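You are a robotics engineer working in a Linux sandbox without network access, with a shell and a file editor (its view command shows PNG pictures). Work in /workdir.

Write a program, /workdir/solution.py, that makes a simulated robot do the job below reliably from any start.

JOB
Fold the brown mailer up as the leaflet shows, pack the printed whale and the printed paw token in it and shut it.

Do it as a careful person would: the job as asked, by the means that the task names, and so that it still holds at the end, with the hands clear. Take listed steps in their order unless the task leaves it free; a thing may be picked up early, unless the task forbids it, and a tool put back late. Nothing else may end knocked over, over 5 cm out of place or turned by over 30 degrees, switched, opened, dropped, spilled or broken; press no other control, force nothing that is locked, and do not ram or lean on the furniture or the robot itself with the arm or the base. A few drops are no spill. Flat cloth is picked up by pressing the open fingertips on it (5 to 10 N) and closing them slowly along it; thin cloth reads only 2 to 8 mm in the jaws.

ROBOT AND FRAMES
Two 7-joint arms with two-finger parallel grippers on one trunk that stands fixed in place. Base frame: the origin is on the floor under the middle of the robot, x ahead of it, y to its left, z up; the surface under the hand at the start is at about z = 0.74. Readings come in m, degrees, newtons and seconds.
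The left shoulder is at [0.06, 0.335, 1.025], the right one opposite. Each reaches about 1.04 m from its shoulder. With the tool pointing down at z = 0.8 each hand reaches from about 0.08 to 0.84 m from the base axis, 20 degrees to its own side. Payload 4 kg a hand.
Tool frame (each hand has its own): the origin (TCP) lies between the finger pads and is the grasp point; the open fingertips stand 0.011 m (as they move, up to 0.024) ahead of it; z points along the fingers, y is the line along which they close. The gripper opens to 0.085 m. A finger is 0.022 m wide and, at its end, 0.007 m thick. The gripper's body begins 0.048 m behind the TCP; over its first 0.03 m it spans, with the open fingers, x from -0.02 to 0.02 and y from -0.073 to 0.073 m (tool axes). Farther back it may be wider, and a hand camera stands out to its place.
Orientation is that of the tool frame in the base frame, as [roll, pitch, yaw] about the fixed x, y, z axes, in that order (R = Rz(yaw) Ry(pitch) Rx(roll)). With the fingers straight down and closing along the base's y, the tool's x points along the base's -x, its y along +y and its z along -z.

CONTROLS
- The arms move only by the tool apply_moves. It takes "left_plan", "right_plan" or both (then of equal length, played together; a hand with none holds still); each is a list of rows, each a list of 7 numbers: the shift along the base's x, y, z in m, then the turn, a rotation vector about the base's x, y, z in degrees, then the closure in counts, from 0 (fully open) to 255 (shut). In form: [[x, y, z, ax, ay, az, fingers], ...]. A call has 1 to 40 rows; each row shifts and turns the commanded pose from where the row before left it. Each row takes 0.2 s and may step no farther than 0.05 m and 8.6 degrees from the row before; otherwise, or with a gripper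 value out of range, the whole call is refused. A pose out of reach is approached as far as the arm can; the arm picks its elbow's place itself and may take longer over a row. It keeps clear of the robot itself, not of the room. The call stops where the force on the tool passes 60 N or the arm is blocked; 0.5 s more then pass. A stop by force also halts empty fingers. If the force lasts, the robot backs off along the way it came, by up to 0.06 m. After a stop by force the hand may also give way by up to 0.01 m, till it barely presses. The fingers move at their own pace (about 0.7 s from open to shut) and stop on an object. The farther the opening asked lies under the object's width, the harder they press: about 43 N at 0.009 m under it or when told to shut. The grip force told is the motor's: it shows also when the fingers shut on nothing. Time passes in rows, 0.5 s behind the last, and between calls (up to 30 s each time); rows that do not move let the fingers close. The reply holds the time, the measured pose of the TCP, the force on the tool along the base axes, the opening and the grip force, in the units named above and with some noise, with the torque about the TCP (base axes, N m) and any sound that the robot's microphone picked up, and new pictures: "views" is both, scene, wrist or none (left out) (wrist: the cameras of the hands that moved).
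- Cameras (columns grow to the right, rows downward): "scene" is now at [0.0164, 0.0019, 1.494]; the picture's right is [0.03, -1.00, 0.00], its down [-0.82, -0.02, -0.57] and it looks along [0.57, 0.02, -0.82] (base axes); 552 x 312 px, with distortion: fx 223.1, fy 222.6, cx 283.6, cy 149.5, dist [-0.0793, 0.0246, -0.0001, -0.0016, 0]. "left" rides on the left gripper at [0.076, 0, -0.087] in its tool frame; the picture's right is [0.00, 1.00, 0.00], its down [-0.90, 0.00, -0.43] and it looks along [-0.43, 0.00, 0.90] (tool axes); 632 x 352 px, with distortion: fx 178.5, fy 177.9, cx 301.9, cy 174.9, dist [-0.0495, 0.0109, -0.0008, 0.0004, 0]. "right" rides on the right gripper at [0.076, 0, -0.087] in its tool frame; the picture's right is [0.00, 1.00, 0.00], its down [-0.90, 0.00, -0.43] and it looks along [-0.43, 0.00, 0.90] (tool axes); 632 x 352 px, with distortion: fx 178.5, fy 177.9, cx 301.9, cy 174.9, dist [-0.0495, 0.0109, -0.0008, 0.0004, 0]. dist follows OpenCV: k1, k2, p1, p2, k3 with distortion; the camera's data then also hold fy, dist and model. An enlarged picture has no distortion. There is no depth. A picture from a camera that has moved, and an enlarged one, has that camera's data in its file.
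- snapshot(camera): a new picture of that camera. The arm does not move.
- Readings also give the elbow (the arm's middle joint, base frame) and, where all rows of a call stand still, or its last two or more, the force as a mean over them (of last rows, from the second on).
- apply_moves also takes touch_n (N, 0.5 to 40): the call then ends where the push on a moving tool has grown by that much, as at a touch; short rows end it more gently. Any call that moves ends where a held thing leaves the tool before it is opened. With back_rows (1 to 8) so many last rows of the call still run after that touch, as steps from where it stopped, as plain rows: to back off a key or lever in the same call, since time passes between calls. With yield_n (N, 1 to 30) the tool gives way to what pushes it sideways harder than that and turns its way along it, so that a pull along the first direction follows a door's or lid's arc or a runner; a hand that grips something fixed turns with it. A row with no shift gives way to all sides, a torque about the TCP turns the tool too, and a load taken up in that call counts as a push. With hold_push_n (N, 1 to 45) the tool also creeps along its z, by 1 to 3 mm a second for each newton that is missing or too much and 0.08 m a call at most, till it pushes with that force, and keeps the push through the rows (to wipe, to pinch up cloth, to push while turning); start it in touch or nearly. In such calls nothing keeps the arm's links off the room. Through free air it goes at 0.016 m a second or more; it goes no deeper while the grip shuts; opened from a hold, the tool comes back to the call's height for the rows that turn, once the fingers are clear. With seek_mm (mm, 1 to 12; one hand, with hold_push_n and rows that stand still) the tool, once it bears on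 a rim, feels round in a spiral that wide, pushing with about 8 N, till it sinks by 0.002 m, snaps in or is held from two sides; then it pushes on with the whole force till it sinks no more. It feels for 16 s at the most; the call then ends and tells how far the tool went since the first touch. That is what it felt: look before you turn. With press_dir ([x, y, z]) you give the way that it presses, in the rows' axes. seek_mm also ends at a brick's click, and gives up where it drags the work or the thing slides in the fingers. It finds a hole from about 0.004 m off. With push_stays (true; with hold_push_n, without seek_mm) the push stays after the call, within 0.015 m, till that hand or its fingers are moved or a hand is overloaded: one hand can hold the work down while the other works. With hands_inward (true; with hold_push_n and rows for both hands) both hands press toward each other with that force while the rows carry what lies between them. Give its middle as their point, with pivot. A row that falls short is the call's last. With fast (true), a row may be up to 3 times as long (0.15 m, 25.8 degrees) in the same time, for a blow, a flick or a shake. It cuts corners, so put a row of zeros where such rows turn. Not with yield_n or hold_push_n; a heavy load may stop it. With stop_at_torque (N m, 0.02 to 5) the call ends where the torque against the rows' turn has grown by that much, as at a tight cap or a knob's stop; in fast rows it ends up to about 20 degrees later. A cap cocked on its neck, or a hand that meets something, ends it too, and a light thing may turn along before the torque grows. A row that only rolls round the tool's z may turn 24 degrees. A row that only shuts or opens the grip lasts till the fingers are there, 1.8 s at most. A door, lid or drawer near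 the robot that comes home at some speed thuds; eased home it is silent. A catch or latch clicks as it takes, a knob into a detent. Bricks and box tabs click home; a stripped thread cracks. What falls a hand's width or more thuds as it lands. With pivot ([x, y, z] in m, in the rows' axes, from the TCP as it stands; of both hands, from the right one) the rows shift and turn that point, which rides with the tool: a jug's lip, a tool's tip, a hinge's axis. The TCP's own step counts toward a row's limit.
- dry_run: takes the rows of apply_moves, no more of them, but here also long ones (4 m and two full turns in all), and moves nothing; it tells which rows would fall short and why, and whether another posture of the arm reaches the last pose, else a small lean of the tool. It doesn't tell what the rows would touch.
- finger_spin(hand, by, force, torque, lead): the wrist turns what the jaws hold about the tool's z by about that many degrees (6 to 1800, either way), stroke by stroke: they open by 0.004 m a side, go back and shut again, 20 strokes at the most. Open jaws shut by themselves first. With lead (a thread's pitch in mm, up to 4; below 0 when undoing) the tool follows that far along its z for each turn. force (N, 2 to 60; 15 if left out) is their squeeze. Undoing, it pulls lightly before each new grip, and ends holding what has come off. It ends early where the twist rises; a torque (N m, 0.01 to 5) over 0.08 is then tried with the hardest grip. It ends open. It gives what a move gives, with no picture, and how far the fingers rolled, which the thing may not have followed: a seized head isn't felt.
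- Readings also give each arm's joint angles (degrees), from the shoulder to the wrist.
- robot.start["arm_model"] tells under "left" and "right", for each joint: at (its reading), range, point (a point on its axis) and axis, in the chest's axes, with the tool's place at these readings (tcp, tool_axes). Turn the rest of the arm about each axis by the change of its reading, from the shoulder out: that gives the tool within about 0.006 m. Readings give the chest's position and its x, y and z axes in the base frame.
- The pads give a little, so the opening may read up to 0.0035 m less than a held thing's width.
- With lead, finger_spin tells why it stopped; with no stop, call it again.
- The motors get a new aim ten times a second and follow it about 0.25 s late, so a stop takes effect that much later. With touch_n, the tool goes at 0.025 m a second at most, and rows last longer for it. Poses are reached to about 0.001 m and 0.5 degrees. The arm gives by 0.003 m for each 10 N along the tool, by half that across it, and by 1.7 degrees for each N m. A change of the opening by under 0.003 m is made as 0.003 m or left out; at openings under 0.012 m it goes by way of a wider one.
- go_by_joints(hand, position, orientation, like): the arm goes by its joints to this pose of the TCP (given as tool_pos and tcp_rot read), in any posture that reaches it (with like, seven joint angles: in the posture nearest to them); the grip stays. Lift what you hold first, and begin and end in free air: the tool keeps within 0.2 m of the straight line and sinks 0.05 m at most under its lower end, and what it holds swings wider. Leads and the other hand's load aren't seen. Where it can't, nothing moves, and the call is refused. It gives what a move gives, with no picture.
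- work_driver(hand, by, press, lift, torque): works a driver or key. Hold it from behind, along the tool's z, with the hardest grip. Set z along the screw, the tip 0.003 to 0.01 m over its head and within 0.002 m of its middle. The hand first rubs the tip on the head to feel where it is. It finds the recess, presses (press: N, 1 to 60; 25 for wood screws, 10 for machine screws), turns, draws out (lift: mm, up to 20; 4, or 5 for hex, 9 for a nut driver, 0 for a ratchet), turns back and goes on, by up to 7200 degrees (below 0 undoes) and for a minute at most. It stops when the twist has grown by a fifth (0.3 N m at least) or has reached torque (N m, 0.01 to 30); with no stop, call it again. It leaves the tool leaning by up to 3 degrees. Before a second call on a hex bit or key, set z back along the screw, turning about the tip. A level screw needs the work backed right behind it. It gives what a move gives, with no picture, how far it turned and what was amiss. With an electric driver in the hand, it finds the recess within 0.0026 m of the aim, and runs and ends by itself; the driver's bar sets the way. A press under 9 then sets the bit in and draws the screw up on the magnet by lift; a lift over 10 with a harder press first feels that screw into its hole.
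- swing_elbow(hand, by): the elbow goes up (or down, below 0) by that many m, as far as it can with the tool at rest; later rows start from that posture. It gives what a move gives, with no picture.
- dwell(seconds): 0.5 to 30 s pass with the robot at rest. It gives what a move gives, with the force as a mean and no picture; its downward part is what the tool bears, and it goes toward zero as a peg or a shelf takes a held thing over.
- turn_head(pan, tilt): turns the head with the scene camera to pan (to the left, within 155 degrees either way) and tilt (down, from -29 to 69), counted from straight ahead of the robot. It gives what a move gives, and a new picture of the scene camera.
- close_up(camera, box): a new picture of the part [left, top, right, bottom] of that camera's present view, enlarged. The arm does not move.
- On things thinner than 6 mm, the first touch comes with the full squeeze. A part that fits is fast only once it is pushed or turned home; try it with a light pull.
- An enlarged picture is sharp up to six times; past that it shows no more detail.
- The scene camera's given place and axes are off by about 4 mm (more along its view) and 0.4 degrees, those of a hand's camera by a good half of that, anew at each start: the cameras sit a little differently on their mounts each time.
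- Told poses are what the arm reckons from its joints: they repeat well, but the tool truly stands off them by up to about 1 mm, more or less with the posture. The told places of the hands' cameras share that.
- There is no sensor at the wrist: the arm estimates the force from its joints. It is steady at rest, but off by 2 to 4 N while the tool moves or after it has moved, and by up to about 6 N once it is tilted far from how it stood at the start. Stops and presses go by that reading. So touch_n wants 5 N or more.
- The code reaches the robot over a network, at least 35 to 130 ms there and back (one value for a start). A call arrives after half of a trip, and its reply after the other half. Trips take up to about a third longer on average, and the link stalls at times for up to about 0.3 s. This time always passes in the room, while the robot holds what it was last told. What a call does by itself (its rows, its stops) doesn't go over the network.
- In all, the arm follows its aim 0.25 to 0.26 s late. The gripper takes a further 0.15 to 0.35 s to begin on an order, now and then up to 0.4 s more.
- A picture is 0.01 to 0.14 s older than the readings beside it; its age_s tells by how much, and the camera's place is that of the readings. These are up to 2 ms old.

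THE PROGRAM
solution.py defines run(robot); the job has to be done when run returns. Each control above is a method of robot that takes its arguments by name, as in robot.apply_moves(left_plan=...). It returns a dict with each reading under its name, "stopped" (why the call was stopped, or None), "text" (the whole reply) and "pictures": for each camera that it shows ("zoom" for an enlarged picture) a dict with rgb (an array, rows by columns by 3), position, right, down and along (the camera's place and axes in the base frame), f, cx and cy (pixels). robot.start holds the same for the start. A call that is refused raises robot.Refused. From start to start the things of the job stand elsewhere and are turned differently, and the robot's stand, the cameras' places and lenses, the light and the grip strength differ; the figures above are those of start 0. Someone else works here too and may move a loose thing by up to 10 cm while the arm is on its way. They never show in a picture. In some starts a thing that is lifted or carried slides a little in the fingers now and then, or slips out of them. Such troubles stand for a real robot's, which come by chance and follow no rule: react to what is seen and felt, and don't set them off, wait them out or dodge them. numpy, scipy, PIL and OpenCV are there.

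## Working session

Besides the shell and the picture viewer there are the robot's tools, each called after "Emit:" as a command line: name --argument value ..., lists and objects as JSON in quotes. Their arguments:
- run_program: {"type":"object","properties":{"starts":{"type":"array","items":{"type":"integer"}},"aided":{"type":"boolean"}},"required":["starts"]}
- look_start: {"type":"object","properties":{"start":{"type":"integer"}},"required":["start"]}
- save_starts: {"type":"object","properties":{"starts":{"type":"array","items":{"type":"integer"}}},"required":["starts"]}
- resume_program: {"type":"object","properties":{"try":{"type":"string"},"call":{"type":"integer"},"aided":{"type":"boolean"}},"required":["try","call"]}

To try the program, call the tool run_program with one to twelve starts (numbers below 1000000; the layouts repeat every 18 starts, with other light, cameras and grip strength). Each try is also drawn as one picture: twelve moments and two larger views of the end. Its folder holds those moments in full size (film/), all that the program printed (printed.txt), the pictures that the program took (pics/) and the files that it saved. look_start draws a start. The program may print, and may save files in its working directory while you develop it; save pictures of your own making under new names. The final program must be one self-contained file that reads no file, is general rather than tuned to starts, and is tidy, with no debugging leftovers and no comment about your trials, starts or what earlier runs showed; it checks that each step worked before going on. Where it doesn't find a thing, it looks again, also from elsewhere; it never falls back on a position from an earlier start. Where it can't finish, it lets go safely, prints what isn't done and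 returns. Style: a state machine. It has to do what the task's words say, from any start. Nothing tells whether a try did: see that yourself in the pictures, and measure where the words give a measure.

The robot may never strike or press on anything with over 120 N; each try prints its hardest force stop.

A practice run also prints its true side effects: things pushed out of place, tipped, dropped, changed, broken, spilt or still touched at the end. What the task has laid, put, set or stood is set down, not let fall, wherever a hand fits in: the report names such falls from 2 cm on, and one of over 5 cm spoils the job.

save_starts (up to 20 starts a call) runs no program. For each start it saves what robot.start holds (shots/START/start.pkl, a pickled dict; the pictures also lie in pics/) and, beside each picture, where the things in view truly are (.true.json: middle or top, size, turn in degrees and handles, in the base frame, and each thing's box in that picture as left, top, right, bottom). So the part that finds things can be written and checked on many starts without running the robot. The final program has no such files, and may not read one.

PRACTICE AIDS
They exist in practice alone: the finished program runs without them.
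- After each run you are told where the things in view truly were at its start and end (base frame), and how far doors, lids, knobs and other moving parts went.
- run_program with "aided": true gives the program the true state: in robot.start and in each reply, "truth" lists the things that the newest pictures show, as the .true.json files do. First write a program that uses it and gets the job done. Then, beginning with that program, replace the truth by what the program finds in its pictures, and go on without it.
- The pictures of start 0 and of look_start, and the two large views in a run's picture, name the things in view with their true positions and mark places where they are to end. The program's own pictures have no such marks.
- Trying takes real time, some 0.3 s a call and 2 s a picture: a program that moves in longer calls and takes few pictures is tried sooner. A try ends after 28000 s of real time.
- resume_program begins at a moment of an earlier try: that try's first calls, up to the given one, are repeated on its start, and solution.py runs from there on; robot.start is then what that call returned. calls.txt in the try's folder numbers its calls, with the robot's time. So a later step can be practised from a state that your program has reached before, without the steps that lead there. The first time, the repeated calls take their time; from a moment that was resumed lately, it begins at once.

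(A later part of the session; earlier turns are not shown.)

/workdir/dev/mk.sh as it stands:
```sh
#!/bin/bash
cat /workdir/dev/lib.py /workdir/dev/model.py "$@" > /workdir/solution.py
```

```bash
cd /workdir; cat src/c3_eyes.py; cat src/z_hook.py
```

```text
# -------------------------------------------------------------------------------------- eyes

HEAD_POSES = ((0, 56), (13, 52), (-13, 60))


class Eyes:
    """What is known of the mailer, the table and the things, and the looks that find it out."""

    def __init__(self, link, hands):
        self.link, self.hands = link, hands
        self.mounts = {camera: np.zeros(6) for camera in ('scene', *SIDES.values())}
        self.wide = {camera: (picture, self.tool_pose(camera))
                     for camera, picture in link.reading['pictures'].items()}
        self.folds = dict(FLAT)
        self.things = {}
        self.stowed = set()
        self.mirages = []
        self.clutter = np.zeros((0, 3))
        self.edge = None
        self.surveys = 0
        self.doubted = Frame(0, 0, 0)

    def tool_pose(self, camera):
        for hand in self.hands.values():
            if hand.name == camera:
                return hand.measured()
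        return Pose(np.zeros(3), np.eye(3))

    def view(self, camera, picture, centre):
        view = View(camera, picture, self.mounts[camera], self.edge or 0)
        view.balance(table_grid(Frame(*centre[:2], self.link.frame.z), (-60, 260), (-400, 400), 16).reshape(-1, 3))
        return view

    def turn_head(self, pan, tilt):
        picture = self.link.call('turn_head', pan=pan, tilt=tilt)['pictures']['scene']
        self.wide['scene'] = picture, self.tool_pose('scene')

    def take(self, camera, centre, control, **arguments):
        """A new view. If it is overexposed, the camera gets time to adapt."""
        for _ in range(3):
            pictures = self.link.call(control, camera=camera, **arguments)['pictures']
            view = self.view(camera, pictures['zoom' if control == 'close_up' else camera], centre)
            if GREY * view.exposure[0] < 205:
                break
            self.link.wait(1)
        return view

    def snapshot(self, camera, centre):
        return self.take(camera, centre, 'snapshot')

    def close_up(self, camera, centre, half_width):
        """An enlarged picture of what lies round the centre."""
        picture, then = self.wide[camera]
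        now = self.tool_pose(camera)
        lens = View(camera, picture, self.mounts[camera])
        point = then.R @ now.R.T @ (centre - now.p) + then.p
        size = np.array(lens.rgb.shape[1::-1])
        half = size * min(0.5, half_width * picture['f'] / np.linalg.norm(point - lens.origin) / size[0])
        middle = np.clip(lens.project(point), half, size - half)
        box = np.concatenate([middle - half, middle + half]).astype(int).tolist()
        return self.take(camera, centre, 'close_up', box=box)

    def three_views(self, flat):
        """The mailer from the head and from both parked hands."""
        centre = self.link.frame.to_base((60, 0, 10) if flat else (10, 0, 75))
        return [self.close_up(camera, centre, half_width * (1.35 if flat else 1))
                for camera, half_width in (('scene', 250), ('left', 310), ('right', 310))]

    def overview(self):
        return self.close_up('scene', np.array([540, 0, self.link.frame.z]), 600)

    def survey(self):
        """Finds the flat blank, the table's edge and the things, and calibrates the cameras."""
        self.turn_head(*HEAD_POSES[self.surveys % 3])
        self.surveys += 1
        self.link.frame = Frame(430, 0, self.link.frame.z)
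        for hand in self.hands.values():
            hand.by_joints(hand.lookout().shifted(0, 70 * hand.side, 30))
        overview = self.overview()
        score, blank = search_mailer(overview, Frame(520, 0, self.link.frame.z), FLAT, 280, range(-180, 180, 4))
        if score < 0.4:
            raise Trouble('the blank is not in sight')

        # Each hand looks from two opposite sides, which tells its camera's error from the blank's place.
        self.link.frame, views = Frame(*blank[:3]), []
        for hand in self.hands.values():
            above = self.link.frame.to_local(hand.within_reach(blank.to_base((55, 0, 170))))
            for yaws in ((0,), (90, 180)):
                hand.move(*[tips_at(above, from_front(90, hand.side * yaw), 85) for yaw in yaws], still=2)
                views.append(self.snapshot(hand.name, blank))
            hand.park()
        views += self.three_views(flat=True)
        frame, mounts = calibrate(views, blank)
        edges = [find_table_edge(view, frame) for view in views[-2:]]
        fits = [agreement([view], frame, FLAT).mean() for view in views]
        if min(fits if self.surveys == 1 else fits[-3:]) < -0.2 or np.median(fits) < 0.3:
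            raise Trouble('the views of the blank do not agree')
        if None in edges or abs(edges[0] - edges[1]) > 6:
            raise Trouble("the table's edge is not in sight")
        self.link.frame, self.mounts, self.edge = frame, mounts, np.mean(edges)
        overview.set_mount(mounts['scene'])
        self.find_things(overview)
        if len(self.things) < len(FINDERS):
            self.search_table()

    def look(self, hinges, outcomes):
        """Fits the mailer to new views, starting from the folds that the last step may have left."""
        straight = {name: 0 for name in ('lid', 'tuck', 'left wing', 'right wing') if abs(self.folds[name]) < 20}
        guesses = [{**self.folds, **straight, **outcome} for outcome in outcomes]
        views = self.three_views(flat=guesses[0]['back'] < 50)
        overview = self.overview()
        best = fit_mailer(views, self.link.frame, guesses, hinges)
        for (span, turn), folds in product(((130, 20), (250, 180)), (guesses[0], self.folds)):
            if best.agreement < 0.45:
                found = self.link.frame
                for _ in range(2):
                    found = search_mailer(overview, found, folds, span, found.yaw + np.arange(-turn, turn, 4))[1]
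                fit = fit_mailer(views, found, [folds, *guesses], hinges)
                best = max(best, fit, key=lambda fit: fit.agreement)
        self.link.frame = best.frame._replace(yaw=wrap(best.frame.yaw))
        if best.agreement < 0.3:
            raise Trouble('the mailer cannot be made out')
        self.folds = best.folds
        self.find_things(overview)

    def follow(self, hinges, outcomes):
        """Looks till the mailer is made out, if need be from elsewhere and with more hinges in doubt."""
        for head in HEAD_POSES[1:] + HEAD_POSES[:1] + (None,):
            with suppress(Trouble):
                self.look(hinges, outcomes)
                return True
            hinges = list(dict.fromkeys([*hinges, 'back', 'lid']))
            if head:
                self.turn_head(*head)
                for hand in self.hands.values():
                    with suppress(Trouble):
                        hand.park()
        return False

    def table_only(self, view):
        """Paints the mailer out of the view."""
        for index in range(len(PANELS)):
            view.blot(OUTLINE.located(self.link.frame, self.folds, OUTLINE.panel == index))
        return view

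    def find_things(self, view):
        """Looks for the things on the whole table, and maps what else stands there."""
        grid = table_grid(Frame(self.edge, 0, self.link.frame.z), (4, 470), (-580, 580), 2)
        self.table_only(view)
        for cover in self.mirages:
            view.blot(cover + THING_HEIGHT / 2 * UP)
        for thing in FINDERS:
            seen = find_on_table(thing, view, grid)
            if seen:
                self.things[thing] = seen
        grid = grid[2::2, ::2]
        colours = view.colours(view.project(grid))
        hidden = OUTLINE.shadow(view, self.link.frame, self.folds, grid).astype(np.uint8)
        warm = (warmth(colours) > 0.1) & (colours.mean(-1) > 30) & ~cv2.dilate(hidden, np.ones((7, 7))).astype(bool)
        self.clutter = grid[cv2.morphologyEx(warm.astype(np.uint8), cv2.MORPH_OPEN, np.ones((3, 3))) > 0]
        if TOKEN in self.things:
            self.clutter = self.clutter[np.linalg.norm(self.clutter - self.things[TOKEN].place, axis=1) > 42]

    def confirm(self, watcher):
        """Checks that a parked hand's camera shows the mailer where it was last seen, rather than beside."""
        frame = self.link.frame
        if not watcher.parked or frame.distance(self.doubted) < 5:
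            return
        view = self.snapshot(watcher.name, frame)
        here, *beside = (agreement([view], Frame(*frame.to_base(shift), frame.yaw), self.folds, 3).mean()
                         for shift in ((0, 0, 0), (18, 0, 0), (-18, 0, 0), (0, 18, 0), (0, -18, 0)))
        if here < max(beside) + 0.08:
            self.doubted = frame
            raise Trouble('the mailer has been moved')

    def search_table(self):
        """Looks for the things again with the hands out of the way and the head turned."""
        self.mirages.clear()
        for hand in self.hands.values():
            with suppress(Trouble):
                hand.move(hand.lookout().shifted(-30, 110 * hand.side, 45), still=2)
        for head in HEAD_POSES[::-1]:
            self.turn_head(*head)
            self.find_things(self.overview())
        for hand in self.hands.values():
            hand.park()

    def find_from_hand(self, thing, hand):
        """Looks closely round the place where the thing is thought to lie."""
        before = self.things.pop(thing)
        view = self.table_only(self.snapshot(hand.name, before.place))
        seen = FINDERS[thing](view, table_grid(Frame(*before.place), (-150, 150), (-150, 150), 1))
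        if not seen:
            self.mirages.append(before.cover)
            raise Trouble(f'the {thing.name} is not under the hand')
        self.things[thing] = seen
        return seen

    def find_in_tray(self, thing, hand):
        view = self.close_up(hand.name, self.link.frame.to_base((0, 0, 0)), 220)
        grid = table_grid(Frame(*self.link.frame[:3]), (-60, 60), (-85, 85), 1)
        return FINDERS[thing](view, grid + CARD * UP) is not None

    def note_stowed(self, thing):
        self.stowed.add(thing)
        self.things.pop(thing, None)

    def packed(self, thing):
        """Whether the thing was put in the tray and has not shown on the table since."""
        return thing in self.stowed and thing not in self.things




# ===================== development hook
import pickle, os, sys, time, traceback
np.set_printoptions(precision=1, suppress=True, linewidth=220)
NAMES = {'front wall': 'front', 'back wall': 'back', 'lid': 'lid', 'tuck flap': 'tuck'}
for _s in ('left', 'right'):
    for _a, _b in (('front ear', 'front ear'), ('back ear', 'back ear'), ('outer wall', 'outer'), ('wall top', 'top'), ('inner wall', 'inner'), ('lid wing', 'wing')):
        NAMES[f'{_s} {_a}'] = f'{_s} {_b}'
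def _short(n): return ''.join(w[0] for w in n.split()).upper() if ' ' in n else n[:2].upper()
class _Dev:
    def __init__(s): s.T = {}; s.n = 0; s.log = []; s.pics = []; s.step = ''; s.fresh = set()
    def note(s, r):
        s.fresh = set()
        for t in r.get('truth') or []:
            n = t['name'].replace('brown mailer ', ''); s.T[n] = t; s.fresh.add(n)
    def folds(s): return {NAMES[n]: t['now'] for n, t in s.T.items() if n in NAMES}
    def text(s, fresh=True):
        o = ' '.join(f"{_short(NAMES[n])}={s.T[n]['now']:.0f}" for n in NAMES if n in s.T and abs(s.T[n]['now']) >= 1.5 and (n in s.fresh or not fresh))
        m = s.T.get('brown mailer')
        return o + (f" M({m['centre'][0]*1000:.0f},{m['centre'][1]*1000:.0f},{m['centre'][2]*1000:.0f},{m['yaw']+90:.0f},t{m['tilt']})" if m else '')
    def keep(s, tag, cam, pic, link):
        s.pics.append(dict(tag=tag, step=s.step, cam=cam, n=s.n, pic=pic, T=dict(s.T), fresh=set(s.fresh), folds=s.folds(), frame=tuple(link.frame),
                           tools={h: (link.reading[h + '_tool_pos'], link.reading[h + '_tcp_rot'], link.reading[h + '_grip_width']) for h in ('left', 'right')}))
    def state(s, eyes):
        f = eyes.link.frame; o = f"#{s.n} t{eyes.link.reading['t']:.0f} {s.step[:22]}:"
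        if s.T:
            q = s.folds(); m = s.T['brown mailer']; tf = Frame(m['centre'][0] * 1000, m['centre'][1] * 1000, 740, m['yaw'] + 90)
            o += ' ' + s.text(False) + f" | err {(np.array(f) - tf)[[0, 1, 3]]} " + ' '.join(f"{_short(n)}{eyes.folds[n] - a:+.0f}" for n, a in q.items() if abs(eyes.folds[n] - a) > 4)
            if OPT.get('truth'):
                if f.distance(tf) > 2.5 or abs(f.yaw - tf.yaw) > 1.5: eyes.link.frame = tf
                eyes.folds.update(q)
            for th, n in ((WHALE, 'printed whale'), (TOKEN, 'printed paw token')):
                if n not in s.T: continue
                t = s.T[n]; p = np.array([t['centre'][0] * 1000, t['centre'][1] * 1000, 740])
                if th is WHALE: p[:2] -= 15 * np.array(cs(t['yaw']))
                e = np.linalg.norm(eyes.things[th].place - p) if th in eyes.things else 0 if th in eyes.stowed else 999
                if e > 8: o += f' {th.name}!{e:.0f}'
                if 'pack' in s.step: o += f" {n[8]}{tf.to_local(np.array(t['centre']) * 1000).round()}y{t['yaw']:.0f}t{t['tilt']}"
                if OPT.get('truth') and e > 8 and th in eyes.things: eyes.things[th] = eyes.things[th]._replace(place=p)
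        else:
            o += ' ' + ' '.join(f"{_short(n)}={a:.0f}" for n, a in eyes.folds.items() if abs(a) > 4) + f" M{np.array(f)[[0, 1, 3]].round()}"
        o = re.sub(r' +', ' ', o + f" fit{DEV.fit:.2f}"); s.log.append(o); s.out(o)
    def out(s, text):
        if OPT.get('print', 1): print(text)
    def save(s):
        open('log.txt', 'w').write('\n'.join(s.log) + '\n')
        for r in s.pics:
            r['pic'] = {**r['pic'], 'rgb': cv2.imencode('.jpg', r['pic']['rgb'], [cv2.IMWRITE_JPEG_QUALITY, 98, cv2.IMWRITE_JPEG_SAMPLING_FACTOR, cv2.IMWRITE_JPEG_SAMPLING_FACTOR_444])[1]}
        pickle.dump(s.pics, open('pics.pkl', 'wb'))
DEV = _Dev()
_call = Link.call
def _logged(self, control, **a):
    r = _call(self, control, **a); DEV.n += 1; DEV.note(r)
    fr = sys._getframe(1); names = []
    while fr and len(names) < 3:
        if fr.f_code.co_name not in ('move', 'call', '<lambda>', 'run', '_logged', '_run', 'act'): names.append(f'{fr.f_code.co_name}:{fr.f_lineno}')
        fr = fr.f_back
    line = f"#{DEV.n} t{r.get('t', 0):.0f} {'<'.join(names[:2])}"
    for h in ('left', 'right'):
        if h + '_plan' in a or a.get('hand') == h:
            p = self.frame.to_local(np.array(r[h + '_tool_pos']) * 1000)
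            line += f" {h[0].upper()}{p.round()} F{np.round(r[h + '_force'])} w{r[h + '_grip_width']*1000:.1f} J{np.round(r[h + '_joint angles']).astype(int)}"
    known = ('t:', 'left_', 'right_', 'chest', 'head', 'truth', 'stops so far')
    if control not in ('close_up', 'snapshot'):
        extra = [l[:170] for l in r['text'].split('\n') if l and not l.startswith(known) and 'joints allow' not in l]
        if extra: line += ' || ' + ' / '.join(extra).replace('the force on the tool changed by as much as was asked; the commanded pose now lies on the row', 'touch')
    DEV.log.append(re.sub(r' +', ' ', line + ' > ' + DEV.text()))
    return r
Link.call = _logged
_view = Eyes.view
def _kept(self, camera, picture, centre):
    DEV.keep(sys._getframe(3).f_code.co_name, camera, picture, self.link); DEV.pics[-1].update(mount=self.mounts[camera], belief=dict(self.folds), centre=np.array(centre), edge=self.edge)
    return _view(self, camera, picture, centre)
Eyes.view = _kept
_fit = fit_mailer
def fit_mailer(*a):
    r = _fit(*a); DEV.fit = max(DEV.fit, r.agreement); return r
DEV.fit = 0
_look = Eyes.look
def _looked(self, *a):
    n = len(DEV.pics); DEV.fit = -1
    try: _look(self, *a)
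    finally: DEV.pics[n]['creases'] = a; DEV.state(self)
Eyes.look = _looked
_agr = agreement
_confirm = Eyes.confirm
def _confirmed(self, hand):
    global agreement
    got = []
    def agreement(*a): got.append(_agr(*a)); return got[-1]
    try: _confirm(self, hand)
    finally:
        agreement = _agr
        if got: DEV.log.append(f'still {DEV.step} {hand.name} {got[0].mean():.2f} {got[0].mean() - max(g.mean() for g in got[1:]):.2f}')
Eyes.confirm = _confirmed
_survey = Eyes.survey
def _surveyed(self):
    _survey(self); DEV.state(self); DEV.out(f'edge {self.edge:.1f} z {self.link.frame.z:.1f}')
Eyes.survey = _surveyed
_steps = Job.steps
def _named(self):
    def wrap_(st):
        def act():
            DEV.step = st.aim; DEV.log.append('== ' + st.aim); st.act()
        if st.aim.startswith('find'): DEV.step = st.aim; return st
        return st._replace(act=act, tries=min(st.tries, OPT.get('tries', 9)) if st.aim[:4] not in ('slid', 'pack') else st.tries)
    raw = _steps(self); out = [wrap_(st) for st in raw]
    out = [st._replace(after=out[raw.index(st.after)] if st.after and not OPT.get('first') else None) for st in out]
    return out[OPT.get('first', 0):OPT.get('last')]
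Job.steps = _named
def run(robot):
    DEV.note(robot.start); t0 = time.time()
    try:
        job = Job(robot)
        if 'setup' in OPT: OPT['setup'](job)
        job.run()
    except Exception: print(traceback.format_exc()[-900:])
    finally: DEV.save(); print(f'real {time.time() - t0:.0f}s')
OPT = {}
def resumed(first, last=None, mounts=None, edge=381, folds=None):
    """continue the state machine in a resumed try"""
    def setup(job):
        e, link = job.eyes, job.link
        for cam in ('scene', 'left', 'right'):
            e.wide[cam] = link.call('snapshot', camera=cam)['pictures'][cam], e.tool_pose(cam)
        m = DEV.T['brown mailer']; link.frame = Frame(m['centre'][0] * 1000, m['centre'][1] * 1000, 740, m['yaw'] + 90)
        e.folds.update(folds or {}); e.folds.update(DEV.folds()); e.edge = edge
        if mounts: e.mounts = {k: np.array(v) for k, v in mounts.items()}
        e.look((), ({},))
        for h in job.hands.values(): h.parked = True
    _init = Link.__init__
    def init(self, robot):
        _init(self, robot); self.reading.setdefault('pictures', {})
        if 'left_tool_pos' not in self.reading: self.reading.update(robot.dwell(seconds=0.5))
        self.reading['pictures'] = {}
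    Link.__init__ = init
    OPT.update(first=first, last=last, setup=setup)

def experiment(fn, **kw):
    """resume, then run fn(job, show) alone"""
    resumed(99, **kw); first = OPT['setup']
    def setup(job):
        first(job)
        def show(tag, hand, *names):
            q = DEV.folds(); m = DEV.T['brown mailer']
            print(re.sub(r' +', ' ', f"{tag} {job.link.frame.to_local(hand.measured().p)} F{np.round(hand.read('force'))} w{hand.width:.1f} g{hand.read('grip_force'):.0f} " + ' '.join(f'{q[n]:.1f}' for n in names) + f" S{sum(q[n] for n in names):.1f} z{m['centre'][2]*1000:.0f} c{job.link.clicks}"))
        fn(job, show)
    OPT['setup'] = setup
```

```bash
cd /workdir; cat src/e_job.py; cat src/c1_view.py
```

```text
# ----------------------------------------------------------------------------- state machine

OVER_EDGE = 53
EDGE_ROOM = [(-52, 52, -212, 212), (-110, 258, -125, 125), (195, 275, 0, 210)]
BENCH_ROOM = [(-55, 55, -212, 212), (-60, 25, -295, 295), (20, 115, -205, 205)]


class Step(NamedTuple):
    """A state of the job."""
    aim: str
    act: object
    done: object
    hinges: tuple = ()          # the hinges that it works
    outcomes: tuple = ({},)     # the angles that it is likely to leave
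    tries: int = 3
    after: object = None        # the slide that must be repeated if the mailer has left its stand


class Job:
    def __init__(self, robot):
        self.link = Link(robot)
        self.hands = {s: Hand(self.link, s) for s in SIDES}
        self.eyes = Eyes(self.link, self.hands)
        self.folder = Folder(self.link, self.hands, self.eyes)
        self.packer = Packer(self.link, self.hands, self.eyes)
        self.stand = None

    def steps(self):
        fold, eyes = self.folder, self.eyes

        def slide(aim, stand, distance, hinges=()):
            return Step(aim, lambda: fold.slide(stand()), lambda: self.settled(stand(), distance), hinges, tries=8)

        def crease(aim, act, hinges, least, usual, after=None):
            return Step(aim, act, lambda: all(eyes.folds[name] >= least for name in hinges), hinges,
                        (dict.fromkeys(hinges, usual),), after=after)

        def ears(s):
            return crease(f'fold the {SIDES[s]} ears in', lambda: fold.fold_ears(s),
                          [f'{SIDES[s]} {wall} ear' for wall in ('front', 'back')], 78, 95, to_bench)

        def side(s):
            parts = [f'{SIDES[s]} {part}' for part in ('outer', 'top', 'inner')]
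            outcomes = [dict(zip(parts, angles)) for angles in ((90, 92, 87), (33, 40, 45), (5, 5, 5))]
            return Step(f'roll the {SIDES[s]} wall over', lambda: fold.roll_side(s),
                        lambda: s in fold.clicked and eyes.folds[parts[0]] > 82, parts[:1], outcomes, 4, to_bench)

        def wing(s):
            return crease(f'fold the {SIDES[s]} wing in', lambda: fold.fold_wing(s), [f'{SIDES[s]} wing'], 88, 94)

        def pack(thing):
            return Step(f'pack the {thing.name}', lambda: self.packer.pack(thing),
                        lambda: eyes.packed(thing), tries=9)

        to_edge = slide('slide the blank to the edge', self.edge_stand, 4)
        to_bench = slide('slide the mailer back', self.bench_stand, 12, ['back'])
        return [
            Step('find the blank', eyes.survey, lambda: eyes.edge is not None),
            to_edge,
            crease('lift the lid', fold.lift_lid, ['back'], 12, 30, to_edge),
            Step('raise the front wall', fold.raise_front, lambda: eyes.folds['front'] >= 78, ['front'],
                 [{'front': 85, 'floor': 0}, {'front': 85, 'floor': 28}], after=to_edge),
            Step('raise the back wall', fold.raise_back, lambda: eyes.folds['back'] >= 78, ['back'],
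                 [{'back': 87, 'floor': 0, 'left back ear': -10, 'right back ear': -10}]),
            to_bench,
            ears(1), ears(-1),
            crease('square the back wall', fold.square_back, ['back'], 83, 88, to_bench),
            side(1), side(-1),
            pack(WHALE), pack(TOKEN),
            crease('crease the tuck flap', fold.fold_tuck, ['tuck'], 45, 60),
            wing(1), wing(-1),
            Step('shut the lid', fold.shut, lambda: eyes.folds['lid'] > 86, ['lid'],
                 [{'lid': 90, 'tuck': 88}, {'lid': 40, 'tuck': 65}])]

    def choose_stand(self, x, room, sideways):
        """The place at this x that leaves the most room round the mailer and the hands' lanes."""
        others = np.vstack([self.eyes.clutter, *(seen.cover for seen in self.eyes.things.values())])
        _, now, z, _ = self.link.frame

        def merit(y):
            return clearance(Frame(x, y, z).to_local(others), room) - 0.05 * abs(y) + 6 * (y == now)

        return Frame(x, max([*range(-sideways, sideways + 1, 10), np.clip(now, -sideways, sideways)], key=merit), z)

    def edge_stand(self):
        """Turned a little to the left, which brings the lid's corner within the left hand's reach."""
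        return self.choose_stand(self.eyes.edge + OVER_EDGE, EDGE_ROOM, 50)._replace(yaw=1)

    def bench_stand(self):
        return self.choose_stand(max(465, self.eyes.edge + 85), BENCH_ROOM, 110)

    def settled(self, goal, distance):
        """Whether the mailer stands at the goal; if so, that is its stand from now on."""
        frame = self.link.frame
        there = abs(frame.x - goal.x) < distance and abs(frame.y - goal.y) < 16 and abs(frame.yaw - goal.yaw) < 2.8
        self.stand = frame if there else None
        return there

    def displaced(self):
        return self.link.frame.distance(self.stand) > 12 or abs(self.link.frame.yaw) > 9

    def back_off(self):
        """Sets down what is carried, lets go and takes both hands out of the work."""
        for hand in self.hands.values():
            hand.resync()
            with suppress(Trouble):
                if hand.carrying:
                    hand.move(hand.pose.shifted(z=22 - hand.pose.p[2]), step=5, touch_n=7)
            hand.carrying = False
            with suppress(Trouble):
                if hand.read('grip_force') > 5 and hand.width > 0.5:
                    hand.grip(hand.width + 12)
        for hand in self.hands.values():
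            if not hand.parked:
                with suppress(Trouble):
                    hand.lift(10, back=60)
                with suppress(Trouble):
                    hand.lift(max(0, 270 - hand.pose.p[2]))
                    hand.move(hand.pose._replace(p=hand.lookout().p + 60 * UP))
                with suppress(Trouble):
                    hand.by_joints(hand.lookout())
                    hand.park()

    def attempt(self, step):
        """Does the step and looks at what came of it. Returns False if the mailer is lost from sight."""
        try:
            step.act()
        except Trouble as trouble:
            print(f'{step.aim}: {trouble}')
            self.back_off()
        return step.act == self.eyes.survey or self.eyes.follow(step.hinges, step.outcomes)

    def run(self):
        steps = self.steps()
        state, tries, in_sight = 0, [0] * len(steps), True
        while state < len(steps):
            step = steps[state]
            if in_sight and step.done():
                state += 1
            elif not in_sight or tries[state] == step.tries:
                print('Not done:', '; '.join(left.aim for left in steps[state:]))
                return
            elif step.after and self.displaced():
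                state = steps.index(step.after)
            else:
                tries[state] += 1
                in_sight = self.attempt(step)
        print('The mailer is folded, packed and shut.')


def run(robot):
    Job(robot).run()
# ---------------------------------------------------------------------------------- pictures

GREY = 120
WHITE = 250


class View:
    """A picture and its camera. The mount is the camera's error: a shift and a turn in its axes."""

    def __init__(self, camera, picture, mount, table_edge=0):
        self.camera, self.picture, self.table_edge = camera, picture, table_edge
        self.rgb = cv2.GaussianBlur(picture['rgb'].astype(np.float32), (0, 0), 0.7)
        # Where the red is burnt out, it is made up as on card, whose green lies midway between red and blue.
        red, green, blue = np.moveaxis(self.rgb, -1, 0)
        red += np.clip((red - WHITE) / 3, 0, 1) * np.maximum(2 * green - blue - red, 0)
        self.exposure = np.ones(3)
        self.focal = np.array([picture['f'], picture.get('fy', picture['f'])])
        self.centre = np.array([picture['cx'], picture['cy']])
        self.set_mount(mount)

    def set_mount(self, mount):
        axes = np.column_stack([self.picture[name] for name in ('right', 'down', 'along')])
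        self.origin = np.array(self.picture['position']) * 1000 + axes @ mount[:3]
        self.axes = axes @ Rotation.from_rotvec(mount[3:], degrees=True).as_matrix()

    def project(self, points):
        ahead = (points - self.origin) @ self.axes
        x, y = np.moveaxis(np.clip(ahead[..., :2] / np.maximum(ahead[..., 2:], 1), -3, 3), -1, 0)
        if self.picture.get('dist') is not None:
            k1, k2, p1, p2, k3 = self.picture['dist']
            r2 = x * x + y * y
            gain = 1 + r2 * (k1 + r2 * (k2 + r2 * k3))
            x, y = (x * gain + 2 * p1 * x * y + p2 * (r2 + 2 * x * x),
                    y * gain + 2 * p2 * x * y + p1 * (r2 + 2 * y * y))
        return np.stack([x, y], -1) * self.focal + self.centre

    def colours(self, pixels):
        """The colours at a two-dimensional array of places; black outside the picture."""
        return cv2.remap(self.rgb, pixels.astype(np.float32), None, cv2.INTER_LINEAR)

    def within(self, pixels, margin):
        size = np.array(self.rgb.shape[1::-1])
        return ((pixels > margin) & (pixels < size - 1 - margin)).all(-1)

    def blot(self, points):
        """Paints the table's grey over what lies between these points."""
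        hull = cv2.convexHull(self.project(points).round().astype(np.int32))
        cv2.fillConvexPoly(self.rgb, hull, (GREY,) * 3)
        cv2.polylines(self.rgb, [hull], True, (GREY,) * 3, 3)

    def balance(self, points):
        """Makes the table grey: many of these points lie on it, and it is cooler than card."""
        pixels = self.project(points)
        colours = self.colours(pixels[None])[0][self.within(pixels, 2)]
        colours = colours[colours.sum(1) > 0.7 * np.median(colours.sum(1))]
        tint = warmth(colours)
        crowd = (np.abs(tint[:, None] - tint) < 0.015).sum(1) * (tint > -0.12) * np.exp(-tint / 0.08)
        grey = np.median(colours[np.abs(tint - tint[crowd.argmax()]) < 0.015], 0)
        self.exposure = grey / GREY
        self.rgb /= self.exposure


def warmth(rgb):
    """Red against blue, whatever the brightness: about 0.2 on card and 0 on the table."""
    return (rgb[..., 0] - rgb[..., 2]) / (rgb.sum(-1) + 20)


def table_grid(frame, u_span, v_span, step):
    u, v = np.meshgrid(np.arange(*u_span, step), np.arange(*v_span, step), indexing='ij')
    return frame.to_base(np.stack([u, v, 0 * u], -1))


class Contour(NamedTuple):
    """Points of the outline as one camera sees them."""
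    chosen: np.ndarray      # their indices
    pixels: np.ndarray
    normals: np.ndarray     # outward, in the picture
    free: np.ndarray        # no card lies behind, so the edge shows in warmth
    shade: np.ndarray       # how far a step in brightness counts as the edge


class Outline:
    """Points along the edges of all panels, and which of them a camera sees."""

    def __init__(self):
        self.names = list(PANELS)
        rows = []
        for index, (name, panel) in enumerate(PANELS.items()):
            kin = [other for key, other in PANELS.items() if key == panel.parent or other.parent == name]
            for start, end in zip(panel.outline, np.roll(panel.outline, -1, 0)):
                along = unit(end - start)
                out = along[::-1] * (1, -1)
                out *= np.sign(out @ (start - panel.outline.mean(0)))
                count = int(np.linalg.norm(end - start) / 6)
                for point in np.linspace(start, end, 2 * count + 1)[1::2]:
                    cut = all(outside(other.outline, point[None] + out)[0] > 0 for other in kin)
                    rows += [(index, cut, face, *point, CARD / 2 * (1 + face), *along, 0, *out, 0)
                             for face in (-1, 1)]
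        rows = np.array(rows)
        self.panel, self.cut, self.face = rows[:, 0].astype(int), rows[:, 1] > 0, rows[:, 2:3]
        self.points, self.along, self.out = rows[:, 3:6], rows[:, 6:9], rows[:, 9:12]

    def axes(self, frame, folds):
        """Each panel's axes and origin in the base frame."""
        R, t = (np.array(part) for part in zip(*(placed(name, folds) for name in self.names)))
        return rotation(UP, frame.yaw) @ R, frame.to_base(t)

    def located(self, frame, folds, chosen):
        R, t = self.axes(frame, folds)
        panel = self.panel[chosen]
        return np.einsum('nij,nj->ni', R[panel], self.points[chosen]) + t[panel]

    def hits(self, axes, origin, points):
        """How far beyond each point the ray from the origin first meets card."""
        rays = points - origin
        first = np.full(len(points), np.inf)
        for panel, R, t in zip(PANELS.values(), *axes):
            start, way = (origin - t) @ R, rays @ R
            share = (CARD / 2 - start[2]) / (way[:, 2] + 1e-9)
            inside = outside(panel.outline, start + share[:, None] * way) < 0
            first = np.where(inside, np.minimum(first, share), first)
        return (first - 1) * np.linalg.norm(rays, axis=1)

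    def seen(self, view, frame, folds):
        """The points of the mailer's contour that this view should show."""
        R, t = axes = self.axes(frame, folds)
        points, along, out = (np.einsum('nij,nj->ni', R[self.panel], part)
                              for part in (self.points, self.along, self.out))
        points += t[self.panel]
        face, rays = R[self.panel, :, 2] * self.face, points - view.origin
        chosen = np.flatnonzero(((face * rays).sum(1) < 0) != ((out * rays).sum(1) < 0))
        points, along = points[chosen], along[chosen]
        across = np.cross(along, rays[chosen])
        across *= (np.sign((across * (face + out)[chosen]).sum(1)) / np.linalg.norm(across, axis=1))[:, None]
        pixels = view.project(points)
        tangents = view.project(points + along) - pixels
        normals = tangents[:, ::-1] * (1, -1) / (np.linalg.norm(tangents, axis=1)[:, None] + 1e-9)
        normals *= np.sign((normals * (view.project(points + across) - pixels)).sum(1))[:, None]
        gap = self.hits(axes, view.origin, points + 0.5 * across)
        free = np.isinf(gap) & np.isinf(self.hits(axes, view.origin, points + 4 * across))
        keep = (free | (self.cut[chosen] & (gap > 8) & np.isfinite(gap))) & view.within(pixels, 4)
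        to_table = (view.origin[2] - frame.z) / np.maximum(-rays[chosen, 2], 1)
        off_table = view.origin[0] + rays[chosen, 0] * to_table < view.table_edge + 3
        shade = np.where(free, 0.5 * off_table, 1)
        return Contour(*(part[keep] for part in (chosen, pixels, normals, free, shade)))

    def shadow(self, view, frame, folds, grid):
        """Where on a grid on the table the mailer hides the table from the camera."""
        met = self.hits(self.axes(frame, folds), view.origin, grid.reshape(-1, 3))
        return np.isfinite(met).reshape(grid.shape[:2])


OUTLINE = Outline()


def edge_strength(view, contour, reach):
    """How well the picture shows a card's edge, at half-pixel steps across each contour point."""
    steps = np.arange(-reach - 1, reach + 1.1, 0.5)
    colours = view.colours(contour.pixels[:, None] + contour.normals[:, None] * steps[:, None])
    inner, outer = colours[:, :-4], colours[:, 4:]
    level = colours.mean((1, 2))[:, None] + 15
    change = (inner - outer) / level[..., None]
    strength = np.maximum(contour.free[:, None] * (change[..., 0] - change[..., 2]),
                          contour.shade[:, None] * np.abs(change.mean(-1)))
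    return steps[2:-2], strength * (warmth(inner) > 0.04) * (outer.mean(-1) > 0.3 * inner.mean(-1))


def match_edges(view, frame, folds, reach):
    """For the contour points that show: their indices, the edges found, normals and weights."""
    chosen, pixels, normals, free, _ = contour = OUTLINE.seen(view, frame, folds)
    if not len(chosen):
        return chosen, pixels, normals, np.zeros(0)
    steps, strength = edge_strength(view, contour, reach)
    best = (strength * (1 - 0.4 * (steps / reach) ** 2)).argmax(1).clip(1, len(steps) - 2)
    before, peak, after = (strength[np.arange(len(best)), best + k] for k in (-1, 0, 1))
    fine = np.clip(0.5 * (before - after) / np.minimum(before - 2 * peak + after, -1e-6), -1, 1)
    found = pixels + normals * (steps[best] + 0.5 * fine)[:, None]
    good = (peak > 0.06) & (np.abs(steps[best]) < reach - 0.6)
    return chosen[good], found[good], normals[good], np.where(free, 1, 0.35)[good]


def edge_errors(views, matches, frame, folds):
    """Each matched point's distance from its edge, softened so that stray matches weigh little."""
    errors = np.concatenate([
        ((view.project(OUTLINE.located(frame, folds, chosen)) - found) * normals).sum(1) * weights
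        for view, (chosen, found, normals, weights) in zip(views, matches)])
    return np.sign(errors) * np.sqrt(np.log1p((errors / 0.8) ** 2))


def search_mailer(view, frame, folds, span, yaws):
    """The frame within the span at which the mailer best covers the card-coloured patch."""
    step, half = 5, 340
    level = Frame(*frame[:3])
    grid = table_grid(level, (-half - span, half + span + 1), (-half - span, half + span + 1), step)
    colours = view.colours(view.project(grid))
    card = np.clip((warmth(colours) - 0.07) / 0.04, -1, 1) * (colours.mean(-1) > 35)
    middle = grid[span // step:-(span // step), span // step:-(span // step)]
    best = (-np.inf, frame)
    for yaw in yaws:
        shape = OUTLINE.shadow(view, level._replace(yaw=yaw), folds, middle).astype(np.float32)
        rim = cv2.dilate(shape, np.ones((7, 7), np.uint8)) - shape
        pattern = shape / shape.sum() - rim / rim.sum()
        _, score, _, (j, i) = cv2.minMaxLoc(cv2.matchTemplate(card.astype(np.float32), pattern, cv2.TM_CCORR))
        best = max(best, (score / 2, Frame(frame.x + i * step - span, frame.y + j * step - span, frame.z, yaw)))
    return best


def calibrate(views, frame):
    """Fits the flat blank's place and each camera's mount to all the views at once."""
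    cameras = sorted({view.camera for view in views})
    spread = np.concatenate([[1e3, 1e3, 1, 1e3]] + [
        np.array([3, 3, 5, 0.35, 0.35, 0.35]) * (1 if camera == 'scene' else 0.6) for camera in cameras])
    guess = values = np.concatenate([frame, np.zeros(6 * len(cameras))])

    def settle(values):
        mounts = dict(zip(cameras, values[4:].reshape(-1, 6)))
        for view in views:
            view.set_mount(mounts[view.camera])
        return Frame(*values[:4]), mounts

    for reach in (14, 8, 4, 3):
        frame, _ = settle(values)
        matches = [match_edges(view, frame, FLAT, reach) for view in views]
        soften = min(1, 3 / reach)
        matches = [(*match[:3], match[3] * soften) for match in matches]
        values = least_squares(lambda x: np.concatenate([
            0.4 * edge_errors(views, matches, settle(x)[0], FLAT), (x - guess) / spread]),
            values, x_scale=np.minimum(spread, 1), max_nfev=12).x
    return settle(values)
```

```bash
cd /workdir; sed -n 1,230p src/d_moves.py; cat runs/070_start121/calls.txt | cut -c1-140 | sed -n 55,115p
```

```text
# ----------------------------------------------------------------------------------- folding

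class Folder:
    """The handwork on the mailer. Each piece of it starts and ends with both hands parked."""

    def __init__(self, link, hands, eyes):
        self.link, self.hands, self.eyes = link, hands, eyes
        self.left, self.right = hands[1], hands[-1]
        self.clicked = set()

    @property
    def folds(self):
        return self.eyes.folds

    @staticmethod
    def way_in(hand, gap):
        """From the lookout to above the floor, in front of the standing lid."""
        s = hand.side
        return [tips_at((-30, 180 * s, 170), from_side(s, 70), gap),
                tips_at((-25, 40 * s, 120), from_front(84), gap)]

    def arrive(self, hand, *poses):
        """Brings a hand close to the mailer. If the other is free, it checks that nobody has moved it."""
        hand.move(*poses, still=1)
        self.eyes.confirm(self.hands[-hand.side])

    def leave_tray(self, hand):
        hand.lift(100)
        hand.park(*self.way_in(hand, hand.aim.gap)[::-1])

    def slide(self, goal):
        """Drags the mailer to the goal under the open fingertips."""
        hand, start = self.left, self.link.frame
        # The card lags behind the fingertips, turns only while it travels, and swings when pulled sideways.
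        way = (np.array(goal) - start) * (1.09, 1.09, 0, 1.5)
        way[3] += 0.055 * way[1] * (self.folds['back'] < 50)
        bend = way / 2
        if np.hypot(*way[:2]) < 12 * max(1, min(5, abs(way[3]))):
            bend[0] += 40 if goal.x < self.eyes.edge + 70 else -30
        way[:2] += 3 * unit((way - bend)[:2])
        pose = resting(tips_at((0, 0, 0), from_front(82, max(0, -way[3]) - start.yaw), 85))
        self.arrive(hand, self.way_in(hand, 85)[0], pose.shifted(z=100), pose.shifted(z=65))
        hand.move(pose.shifted(z=6), step=20, still=1)
        hand.move(pose.shifted(z=-8), step=4, still=1)
        hand.move(*[start.pose_to_local(Frame(*(start + shift)).pose_to_base(pose.shifted(z=-8)))
                    for shift in (bend, way)], step=10, turn=2, still=1)
        self.link.frame = goal
        self.leave_tray(hand)

    # The front and back walls are raised with the front wall over the table's edge.

    @staticmethod
    def behind_lid(s, angle):
        """The fingertips behind the tuck flap, with the back wall at this angle."""
        return pushing('tuck', {'back': angle}, 226, 50 * s, from_side(s, 31.6, -10))

    def hold_floor(self, force=35):
        pose = resting(tips_at((22, 0, 0), edgewise(-1, 62)))
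        self.arrive(self.right, pose.shifted(z=90), pose.shifted(z=25))
        self.right.hold_down(pose, force)

    def lift_lid(self):
        """Tips the blank on the table's edge to get a finger under the lid, and creases it up."""
        left, right = self.left, self.right
        under = resting(tips_at((226, 50, 0), from_side(1, 31.6, -10)), 4)
        v = np.clip(-self.link.frame.y - 10, -50, 50)
        lever = resting(tips_at((-88, v, 0), from_front(45), 60))
        self.arrive(left, under.shifted(8, 60, 60), under.shifted(8, 60, 6))
        right.move(tips_at((-30, -120, 150), from_front(80, -30), 60), lever.shifted(z=70),
                   lever.shifted(z=6))
        right.move(lever.shifted(z=-11), step=3, still=1)
        left.move(under, step=15)
        right.move(lever.shifted(z=15), step=4)
        right.move(lever.shifted(z=60))
        self.hold_floor()
        left.move(*[self.behind_lid(1, a) for a in (15, 22, 30, 40, 50, 60, 74)], still=1)
        left.move(*[self.behind_lid(1, a) for a in (60, 45, 30, 22)], still=1)
        left.park(left.pose.shifted(0, 130, 30))
        right.lift(80)
        right.park()

    def raise_front(self):
        """Lifts the front wall from below and folds it well past upright, for it springs back."""
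        left, right = self.left, self.right
        R, v = from_front(55), np.clip(20 - self.link.frame.y, 0, 55)

        def lifting(angle):
            edge = outer_face('front', {'front': angle}, -107.5, v)
            return tips_at(edge + 16 * R[:, 2] + 11 * R[:, 0], R)

        def folding(angle):
            return pushing('front', {'front': angle}, -91, v, R)

        now = self.folds['front']
        path = [lifting(a) for a in (-3, 5, 15, 25, 35, 45) if a > now - 25]
        path += [folding(a) for a in (55, 65, 80, 95, 110, 125, 136, 145) if a > min(now - 25, 50)]
        way = [tips_at((0, 190, 150), from_front(90, 45)), tips_at((-90, v + 50, 100), from_front(70))]
        self.hold_floor()
        left.move(*way, path[0].shifted(-15, 0, 35))
        left.move(path[0].shifted(-15), path[0], step=15)
        left.move(*path[1:], still=1)
        self.link.wait(15)
        left.move(*[folding(a) for a in (125, 110, 95, 80, 65)], still=1)
        left.park(left.pose.shifted(z=60), *way[::-1])
        right.lift(80)
        right.park()

    def raise_back(self):
        """Leans the lid over the floor, then walks the fingertips down to the back wall."""
        left, right = self.left, self.right
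        high, low = from_side(1, 31.6, -10), tool_axes((-0.35, -0.55, -0.76), (0, -1, 1))

        def folding(angle, u, v, share):
            panel = 'tuck' if u > 203 else 'lid' if u > 108 else 'back'
            return pushing(panel, {'back': angle}, u, v, blend(high, low, share))

        # Half folded, the blank tips back on to its lid unless one hand or the other keeps it from that.
        path = [self.behind_lid(1, a) for a in np.linspace(max(self.folds['back'] - 12, 6), 100, 9)]
        tippy = self.folds['back'] < 50
        if tippy:
            self.hold_floor(15)
        left.move(path[0].shifted(-12, 115, 30), *path[:2], still=1)
        if tippy:
            right.lift(50)
        pin = resting(tips_at((0, -165, 0), from_side(-1, 65), 55))
        right.move(pin.shifted(z=50), pin.shifted(z=25))
        right.hold_down(pin)
        left.move(*path[2:], still=1)
        left.move(*[folding(*at) for at in (
            (110, 226, 50, 0.3), (120, 215, 45, 0.6), (125, 190, 40, 1), (128, 160, 30, 1),
            (130, 130, 25, 1), (130, 94, 20, 1), (140, 94, 20, 1), (150, 94, 20, 1), (158, 94, 20, 1))], still=1)
        self.link.wait(15)
        left.move(*[folding(*at) for at in (
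            (148, 94, 20, 1), (135, 94, 20, 1), (120, 100, 20, 1), (105, 130, 25, 1), (92, 180, 40, 1),
            (80, 215, 50, 0.6))], self.behind_lid(1, 65), still=1)
        left.park(left.pose.shifted(v=130))
        right.lift(60)
        right.park()

    # From here on the mailer stands wholly on the table.

    def pin_floor(self, hand):
        pose = resting(tips_at((-8, 25 * hand.side, 0), from_front(86), 40))
        self.arrive(hand, *self.way_in(hand, 40), pose.shifted(z=70))
        hand.move(pose.shifted(z=20), step=25)
        hand.hold_down(pose)

    def fold_ears(self, s):
        """Folds both ears of one side in, against their walls and back."""
        hand, holder = self.hands[s], self.hands[-s]
        self.pin_floor(holder)
        for wall, end in (('back', 1), ('front', -1)):
            ear = f'{SIDES[s]} {wall} ear'

            def folding(angle):
                R = from_side(s, 40, -end * np.interp(angle, (0, 60, 160), (8, 5, -14)))
                return resting(pushing(ear, {wall: 87, ear: angle}, 62 * end, 111 * s, R), 6.5)

            path = [folding(a) for a in (-32, 0, 20, 40, 60, 80, 100, 120, 140, 168)]
            hand.move(path[0].shifted(0, 35 * s, 45), path[0].shifted(0, 35 * s, 15), *path, still=30)
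            hand.move(*path[-2:3:-1], path[4].shifted(0, 35 * s, 15), still=1)
        tidy = tips_at((0, 70 * s, 14), from_side(s, 40), 36)
        hand.move(tidy.shifted(0, 50 * s, 5), tidy, tidy.shifted(0, 50 * s, 5), step=15, still=1)
        hand.park()
        self.leave_tray(holder)

    def square_back(self):
        """Pushes the back wall upright again, so that its ears lie within the side walls."""
        hand, holder = self.right, self.left
        self.pin_floor(holder)
        start = min(self.folds['back'] - 15, 60)
        path = [self.behind_lid(-1, a) for a in np.linspace(start, 94, 5)]
        hand.move(path[0].shifted(0, -110, 20), *path, still=5)
        hand.move(*[self.behind_lid(-1, a) for a in (85, 75, 65)], step=4, still=1)
        hand.park(hand.pose.shifted(v=-130))
        self.leave_tray(holder)

    def roll_side(self, s):
        """Raises a side wall, rolls it over the ears and presses its tabs into their slots."""
        hand, holder = self.hands[s], self.hands[-s]
        outer, top, inner = (f'{SIDES[s]} {name}' for name in ('outer', 'top', 'inner'))

        def rolling(wall, roll=11, lean=58, gap=0):
            over = min(90, max(roll / 2, roll - 10))
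            return pushing(inner, {outer: wall, top: over, inner: roll - over}, -15, 191 * s,
                           edgewise(s, 90 - lean), gap, -s if gap else 0)

        def raising(wall, lean=58, gap=80):
            return pushing(outer, {outer: wall}, -15, 124 * s, edgewise(s, 90 - lean), gap, s)

        def pinching(angle, reach, height, clear):
            inside = outer_face(inner, {outer: 90, top: 90, inner: angle}, -10, s * (149 + reach))
            span = inside - (-10, s * (84.5 + clear), height)
            lean = np.degrees(np.arctan2(span[2], abs(span[1])))
            return tips_at(inside - span / 2, edgewise(s, 90 - lean), np.linalg.norm(span))

        def astride(gap, height):
            return tips_at((-10, s * (84.7 - max(gap, 10) / 2), height), from_front(), gap)

        if self.folds[top] < 20:
            # Close to the table the hand stays steep, so that its knuckle clears what lies there.
            under = resting(tips_at((-15, 191 * s, 0), edgewise(s, 42)), 4)
            way = [under.shifted(z=150, back=20), under.shifted(0, 32 * s, 48), under.shifted(0, 32 * s, 8)]
            rise = [rolling(a, lean=min(58, 43 + a / 2)) for a in (10, 20, 30, 45, 60, 75, 90)]
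            roll = [rolling(90, *at) for at in ((12, 58, 8), (20, 56, 30), (30, 52, 55), (50, 45, 70), (70, 36, 68))]
        else:
            # A flap that is creased already would curl up, so the lower finger lifts the outer wall itself.
            under = resting(raising(30), 10)
            way = [under.shifted(z=90, back=90), under.shifted(back=80), under.shifted(back=50)]
            rise = [raising(a) for a in (35, 45, 60, 75, 90)]
            roll = [raising(90, 45, 74), raising(90, 34, 68)]

        # The holder takes the front wall and tips the tray, which lifts the flap off the table.
        around = tips_at((-54, -28 * s, 37), from_side(-s, 60), 64)
        held = tips_at((-49, -28 * s, 37), from_side(-s, 60)).shifted(back=-0.5)
        self.arrive(hand, *way)
        holder.move(around.shifted(z=110, back=20), around.shifted(back=50), around)
        holder.move(held, step=3, still=4)
        holder.move(held.turned((s, 0, 0), 10, np.array([0, -84 * s, 0])), turn=2, still=1)
        hand.move(under, step=12)
        holder.move(held.shifted(z=-1), turn=2, still=1)

        clicks = self.link.clicks
        hand.move(*rise, still=1)
        hand.move(*roll, rolling(90, 90, 27, 62), step=8, still=2)
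        hand.move(pinching(15, 40, 33, 2), pinching(30, 40, 28, 0), pinching(45, 42, 23, 0),
                  astride(35, 19), astride(28, 19), step=4, still=2)
        hand.move(astride(24, 20), astride(20, 22), astride(16, 24), step=1.5, still=2)

        # Pinched hard, pushed down and rocked, the inner wall creeps down till its tabs click in.
55 111.4 s apply_moves
56 113.6 s apply_moves
57 116.9 s apply_moves
58 117.0 s close_up
59 117.0 s close_up
60 117.1 s close_up
61 117.2 s close_up
62 124.3 s apply_moves
63 124.3 s snapshot
64 125.3 s apply_moves
65 127.3 s apply_moves
66 129.3 s apply_moves
67 134.0 s apply_moves
68 135.3 s apply_moves
69 138.7 s apply_moves
70 154.2 s dwell
71 156.1 s apply_moves
72 161.4 s apply_moves
73 163.5 s apply_moves
74 166.9 s apply_moves
75 166.9 s close_up
76 167.0 s close_up
77 167.0 s close_up
78 167.1 s close_up
79 173.8 s apply_moves
80 173.9 s snapshot
81 174.9 s apply_moves
82 176.8 s apply_moves
83 178.8 s apply_moves
84 183.4 s apply_moves
85 184.7 s apply_moves
86 187.1 s apply_moves
87 202.6 s dwell
88 204.4 s apply_moves
89 209.6 s apply_moves
90 211.8 s apply_moves
91 215.1 s apply_moves
92 215.2 s close_up
93 215.2 s close_up
94 215.3 s close_up
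95 215.3 s close_up
96 222.3 s apply_moves
97 222.3 s snapshot
98 223.3 s apply_moves
99 225.3 s apply_moves
100 227.2 s apply_moves
101 232.6 s apply_moves
102 234.0 s apply_moves
103 236.3 s apply_moves
104 251.9 s dwell
105 253.6 s apply_moves
106 258.9 s apply_moves
107 261.0 s apply_moves
108 264.4 s apply_moves
109 264.5 s close_up
110 264.5 s close_up
111 264.6 s close_up
112 264.6 s close_up
```

```bash
cd /workdir; cat src/mk.sh; cp solution.py tmp/solution_070.py; src/mk.sh dev "OPT.update(truth=0, tries=3, print=1, last=5)"; cat dev/relook.py
```

```text
#!/bin/bash
# mk.sh stub|dev|final ['extra python']
cd /workdir/src
case $1 in
stub) cat a_geo.py b_arms.py c_stub.py d_moves.py e_job.py z_hook.py;;
dev) cat a_geo.py b_arms.py c1_view.py c2_fit.py c3_eyes.py d_moves.py e_job.py z_hook.py;;
final) cat a_geo.py b_arms.py c1_view.py c2_fit.py c3_eyes.py d_moves.py e_job.py;;
esac > /workdir/solution.py
[ -n "$2" ] && echo "$2" >> /workdir/solution.py
python3 -m py_compile /workdir/solution.py
import pickle, sys, time, numpy as np, cv2
sys.path.insert(0,'/workdir'); import solution as S
def relook(P, i, shift=None):
    r=P[i]; recs=P[i:i+4]
    class L: frame=S.Frame(*r['frame']); reading={'pictures':{}}
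    e=S.Eyes(L,{}); e.edge=r['edge']; e.folds=dict(r['belief'])
    V=[]
    for q in recs:
        e.mounts[q['cam']]=q['mount']; V.append(e.view(q['cam'],{**q['pic'],'rgb':cv2.imdecode(q['pic']['rgb'],1)},q['centre']))
    if shift is not None: L.frame=S.Frame(*(np.array(L.frame)+shift))
    e.three_views=lambda flat: V[:3]; e.overview=lambda: V[3]; t=time.time()
    try: e.look(*r['creases']); ok='ok'
    except S.Trouble as x: ok='LOST'
    m=recs[-1]['T']['brown mailer']; tf=np.array([m['centre'][0]*1000,m['centre'][1]*1000,740,m['yaw']+90])
    bad={n:round(e.folds[n]-a) for n,a in recs[-1]['folds'].items() if abs(e.folds[n]-a)>7}
    return f"{r['step'][:22]} #{r['n']} {ok} err {(np.array(L.frame)-tf)[[0,1,3]].round(1)} {bad} {time.time()-t:.0f}s"
if __name__=='__main__':
    from multiprocessing import Pool
    P=pickle.load(open('/workdir/runs/064_start45/pics.pkl','rb'))
    I=[i for i,r in enumerate(P) if 'creases' in r and r['step'].startswith('shut')][0]
    print(relook(P,I))
    P=pickle.load(open('/workdir/runs/064_start22/pics.pkl','rb'))
    rng=np.random.default_rng(0); jobs=[]
    for i,r in enumerate(P):
        if 'creases' in r and [q['cam'] for q in P[i:i+4]]==['scene','left','right','scene']:
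            a=rng.uniform(0,6.3); jobs.append((i,np.array([90*np.cos(a),90*np.sin(a),0,rng.uniform(-35,35)])))
    def f(j): return relook(P,*j)
    with Pool(6) as p: print('\n'.join(p.map(f,jobs)))
```

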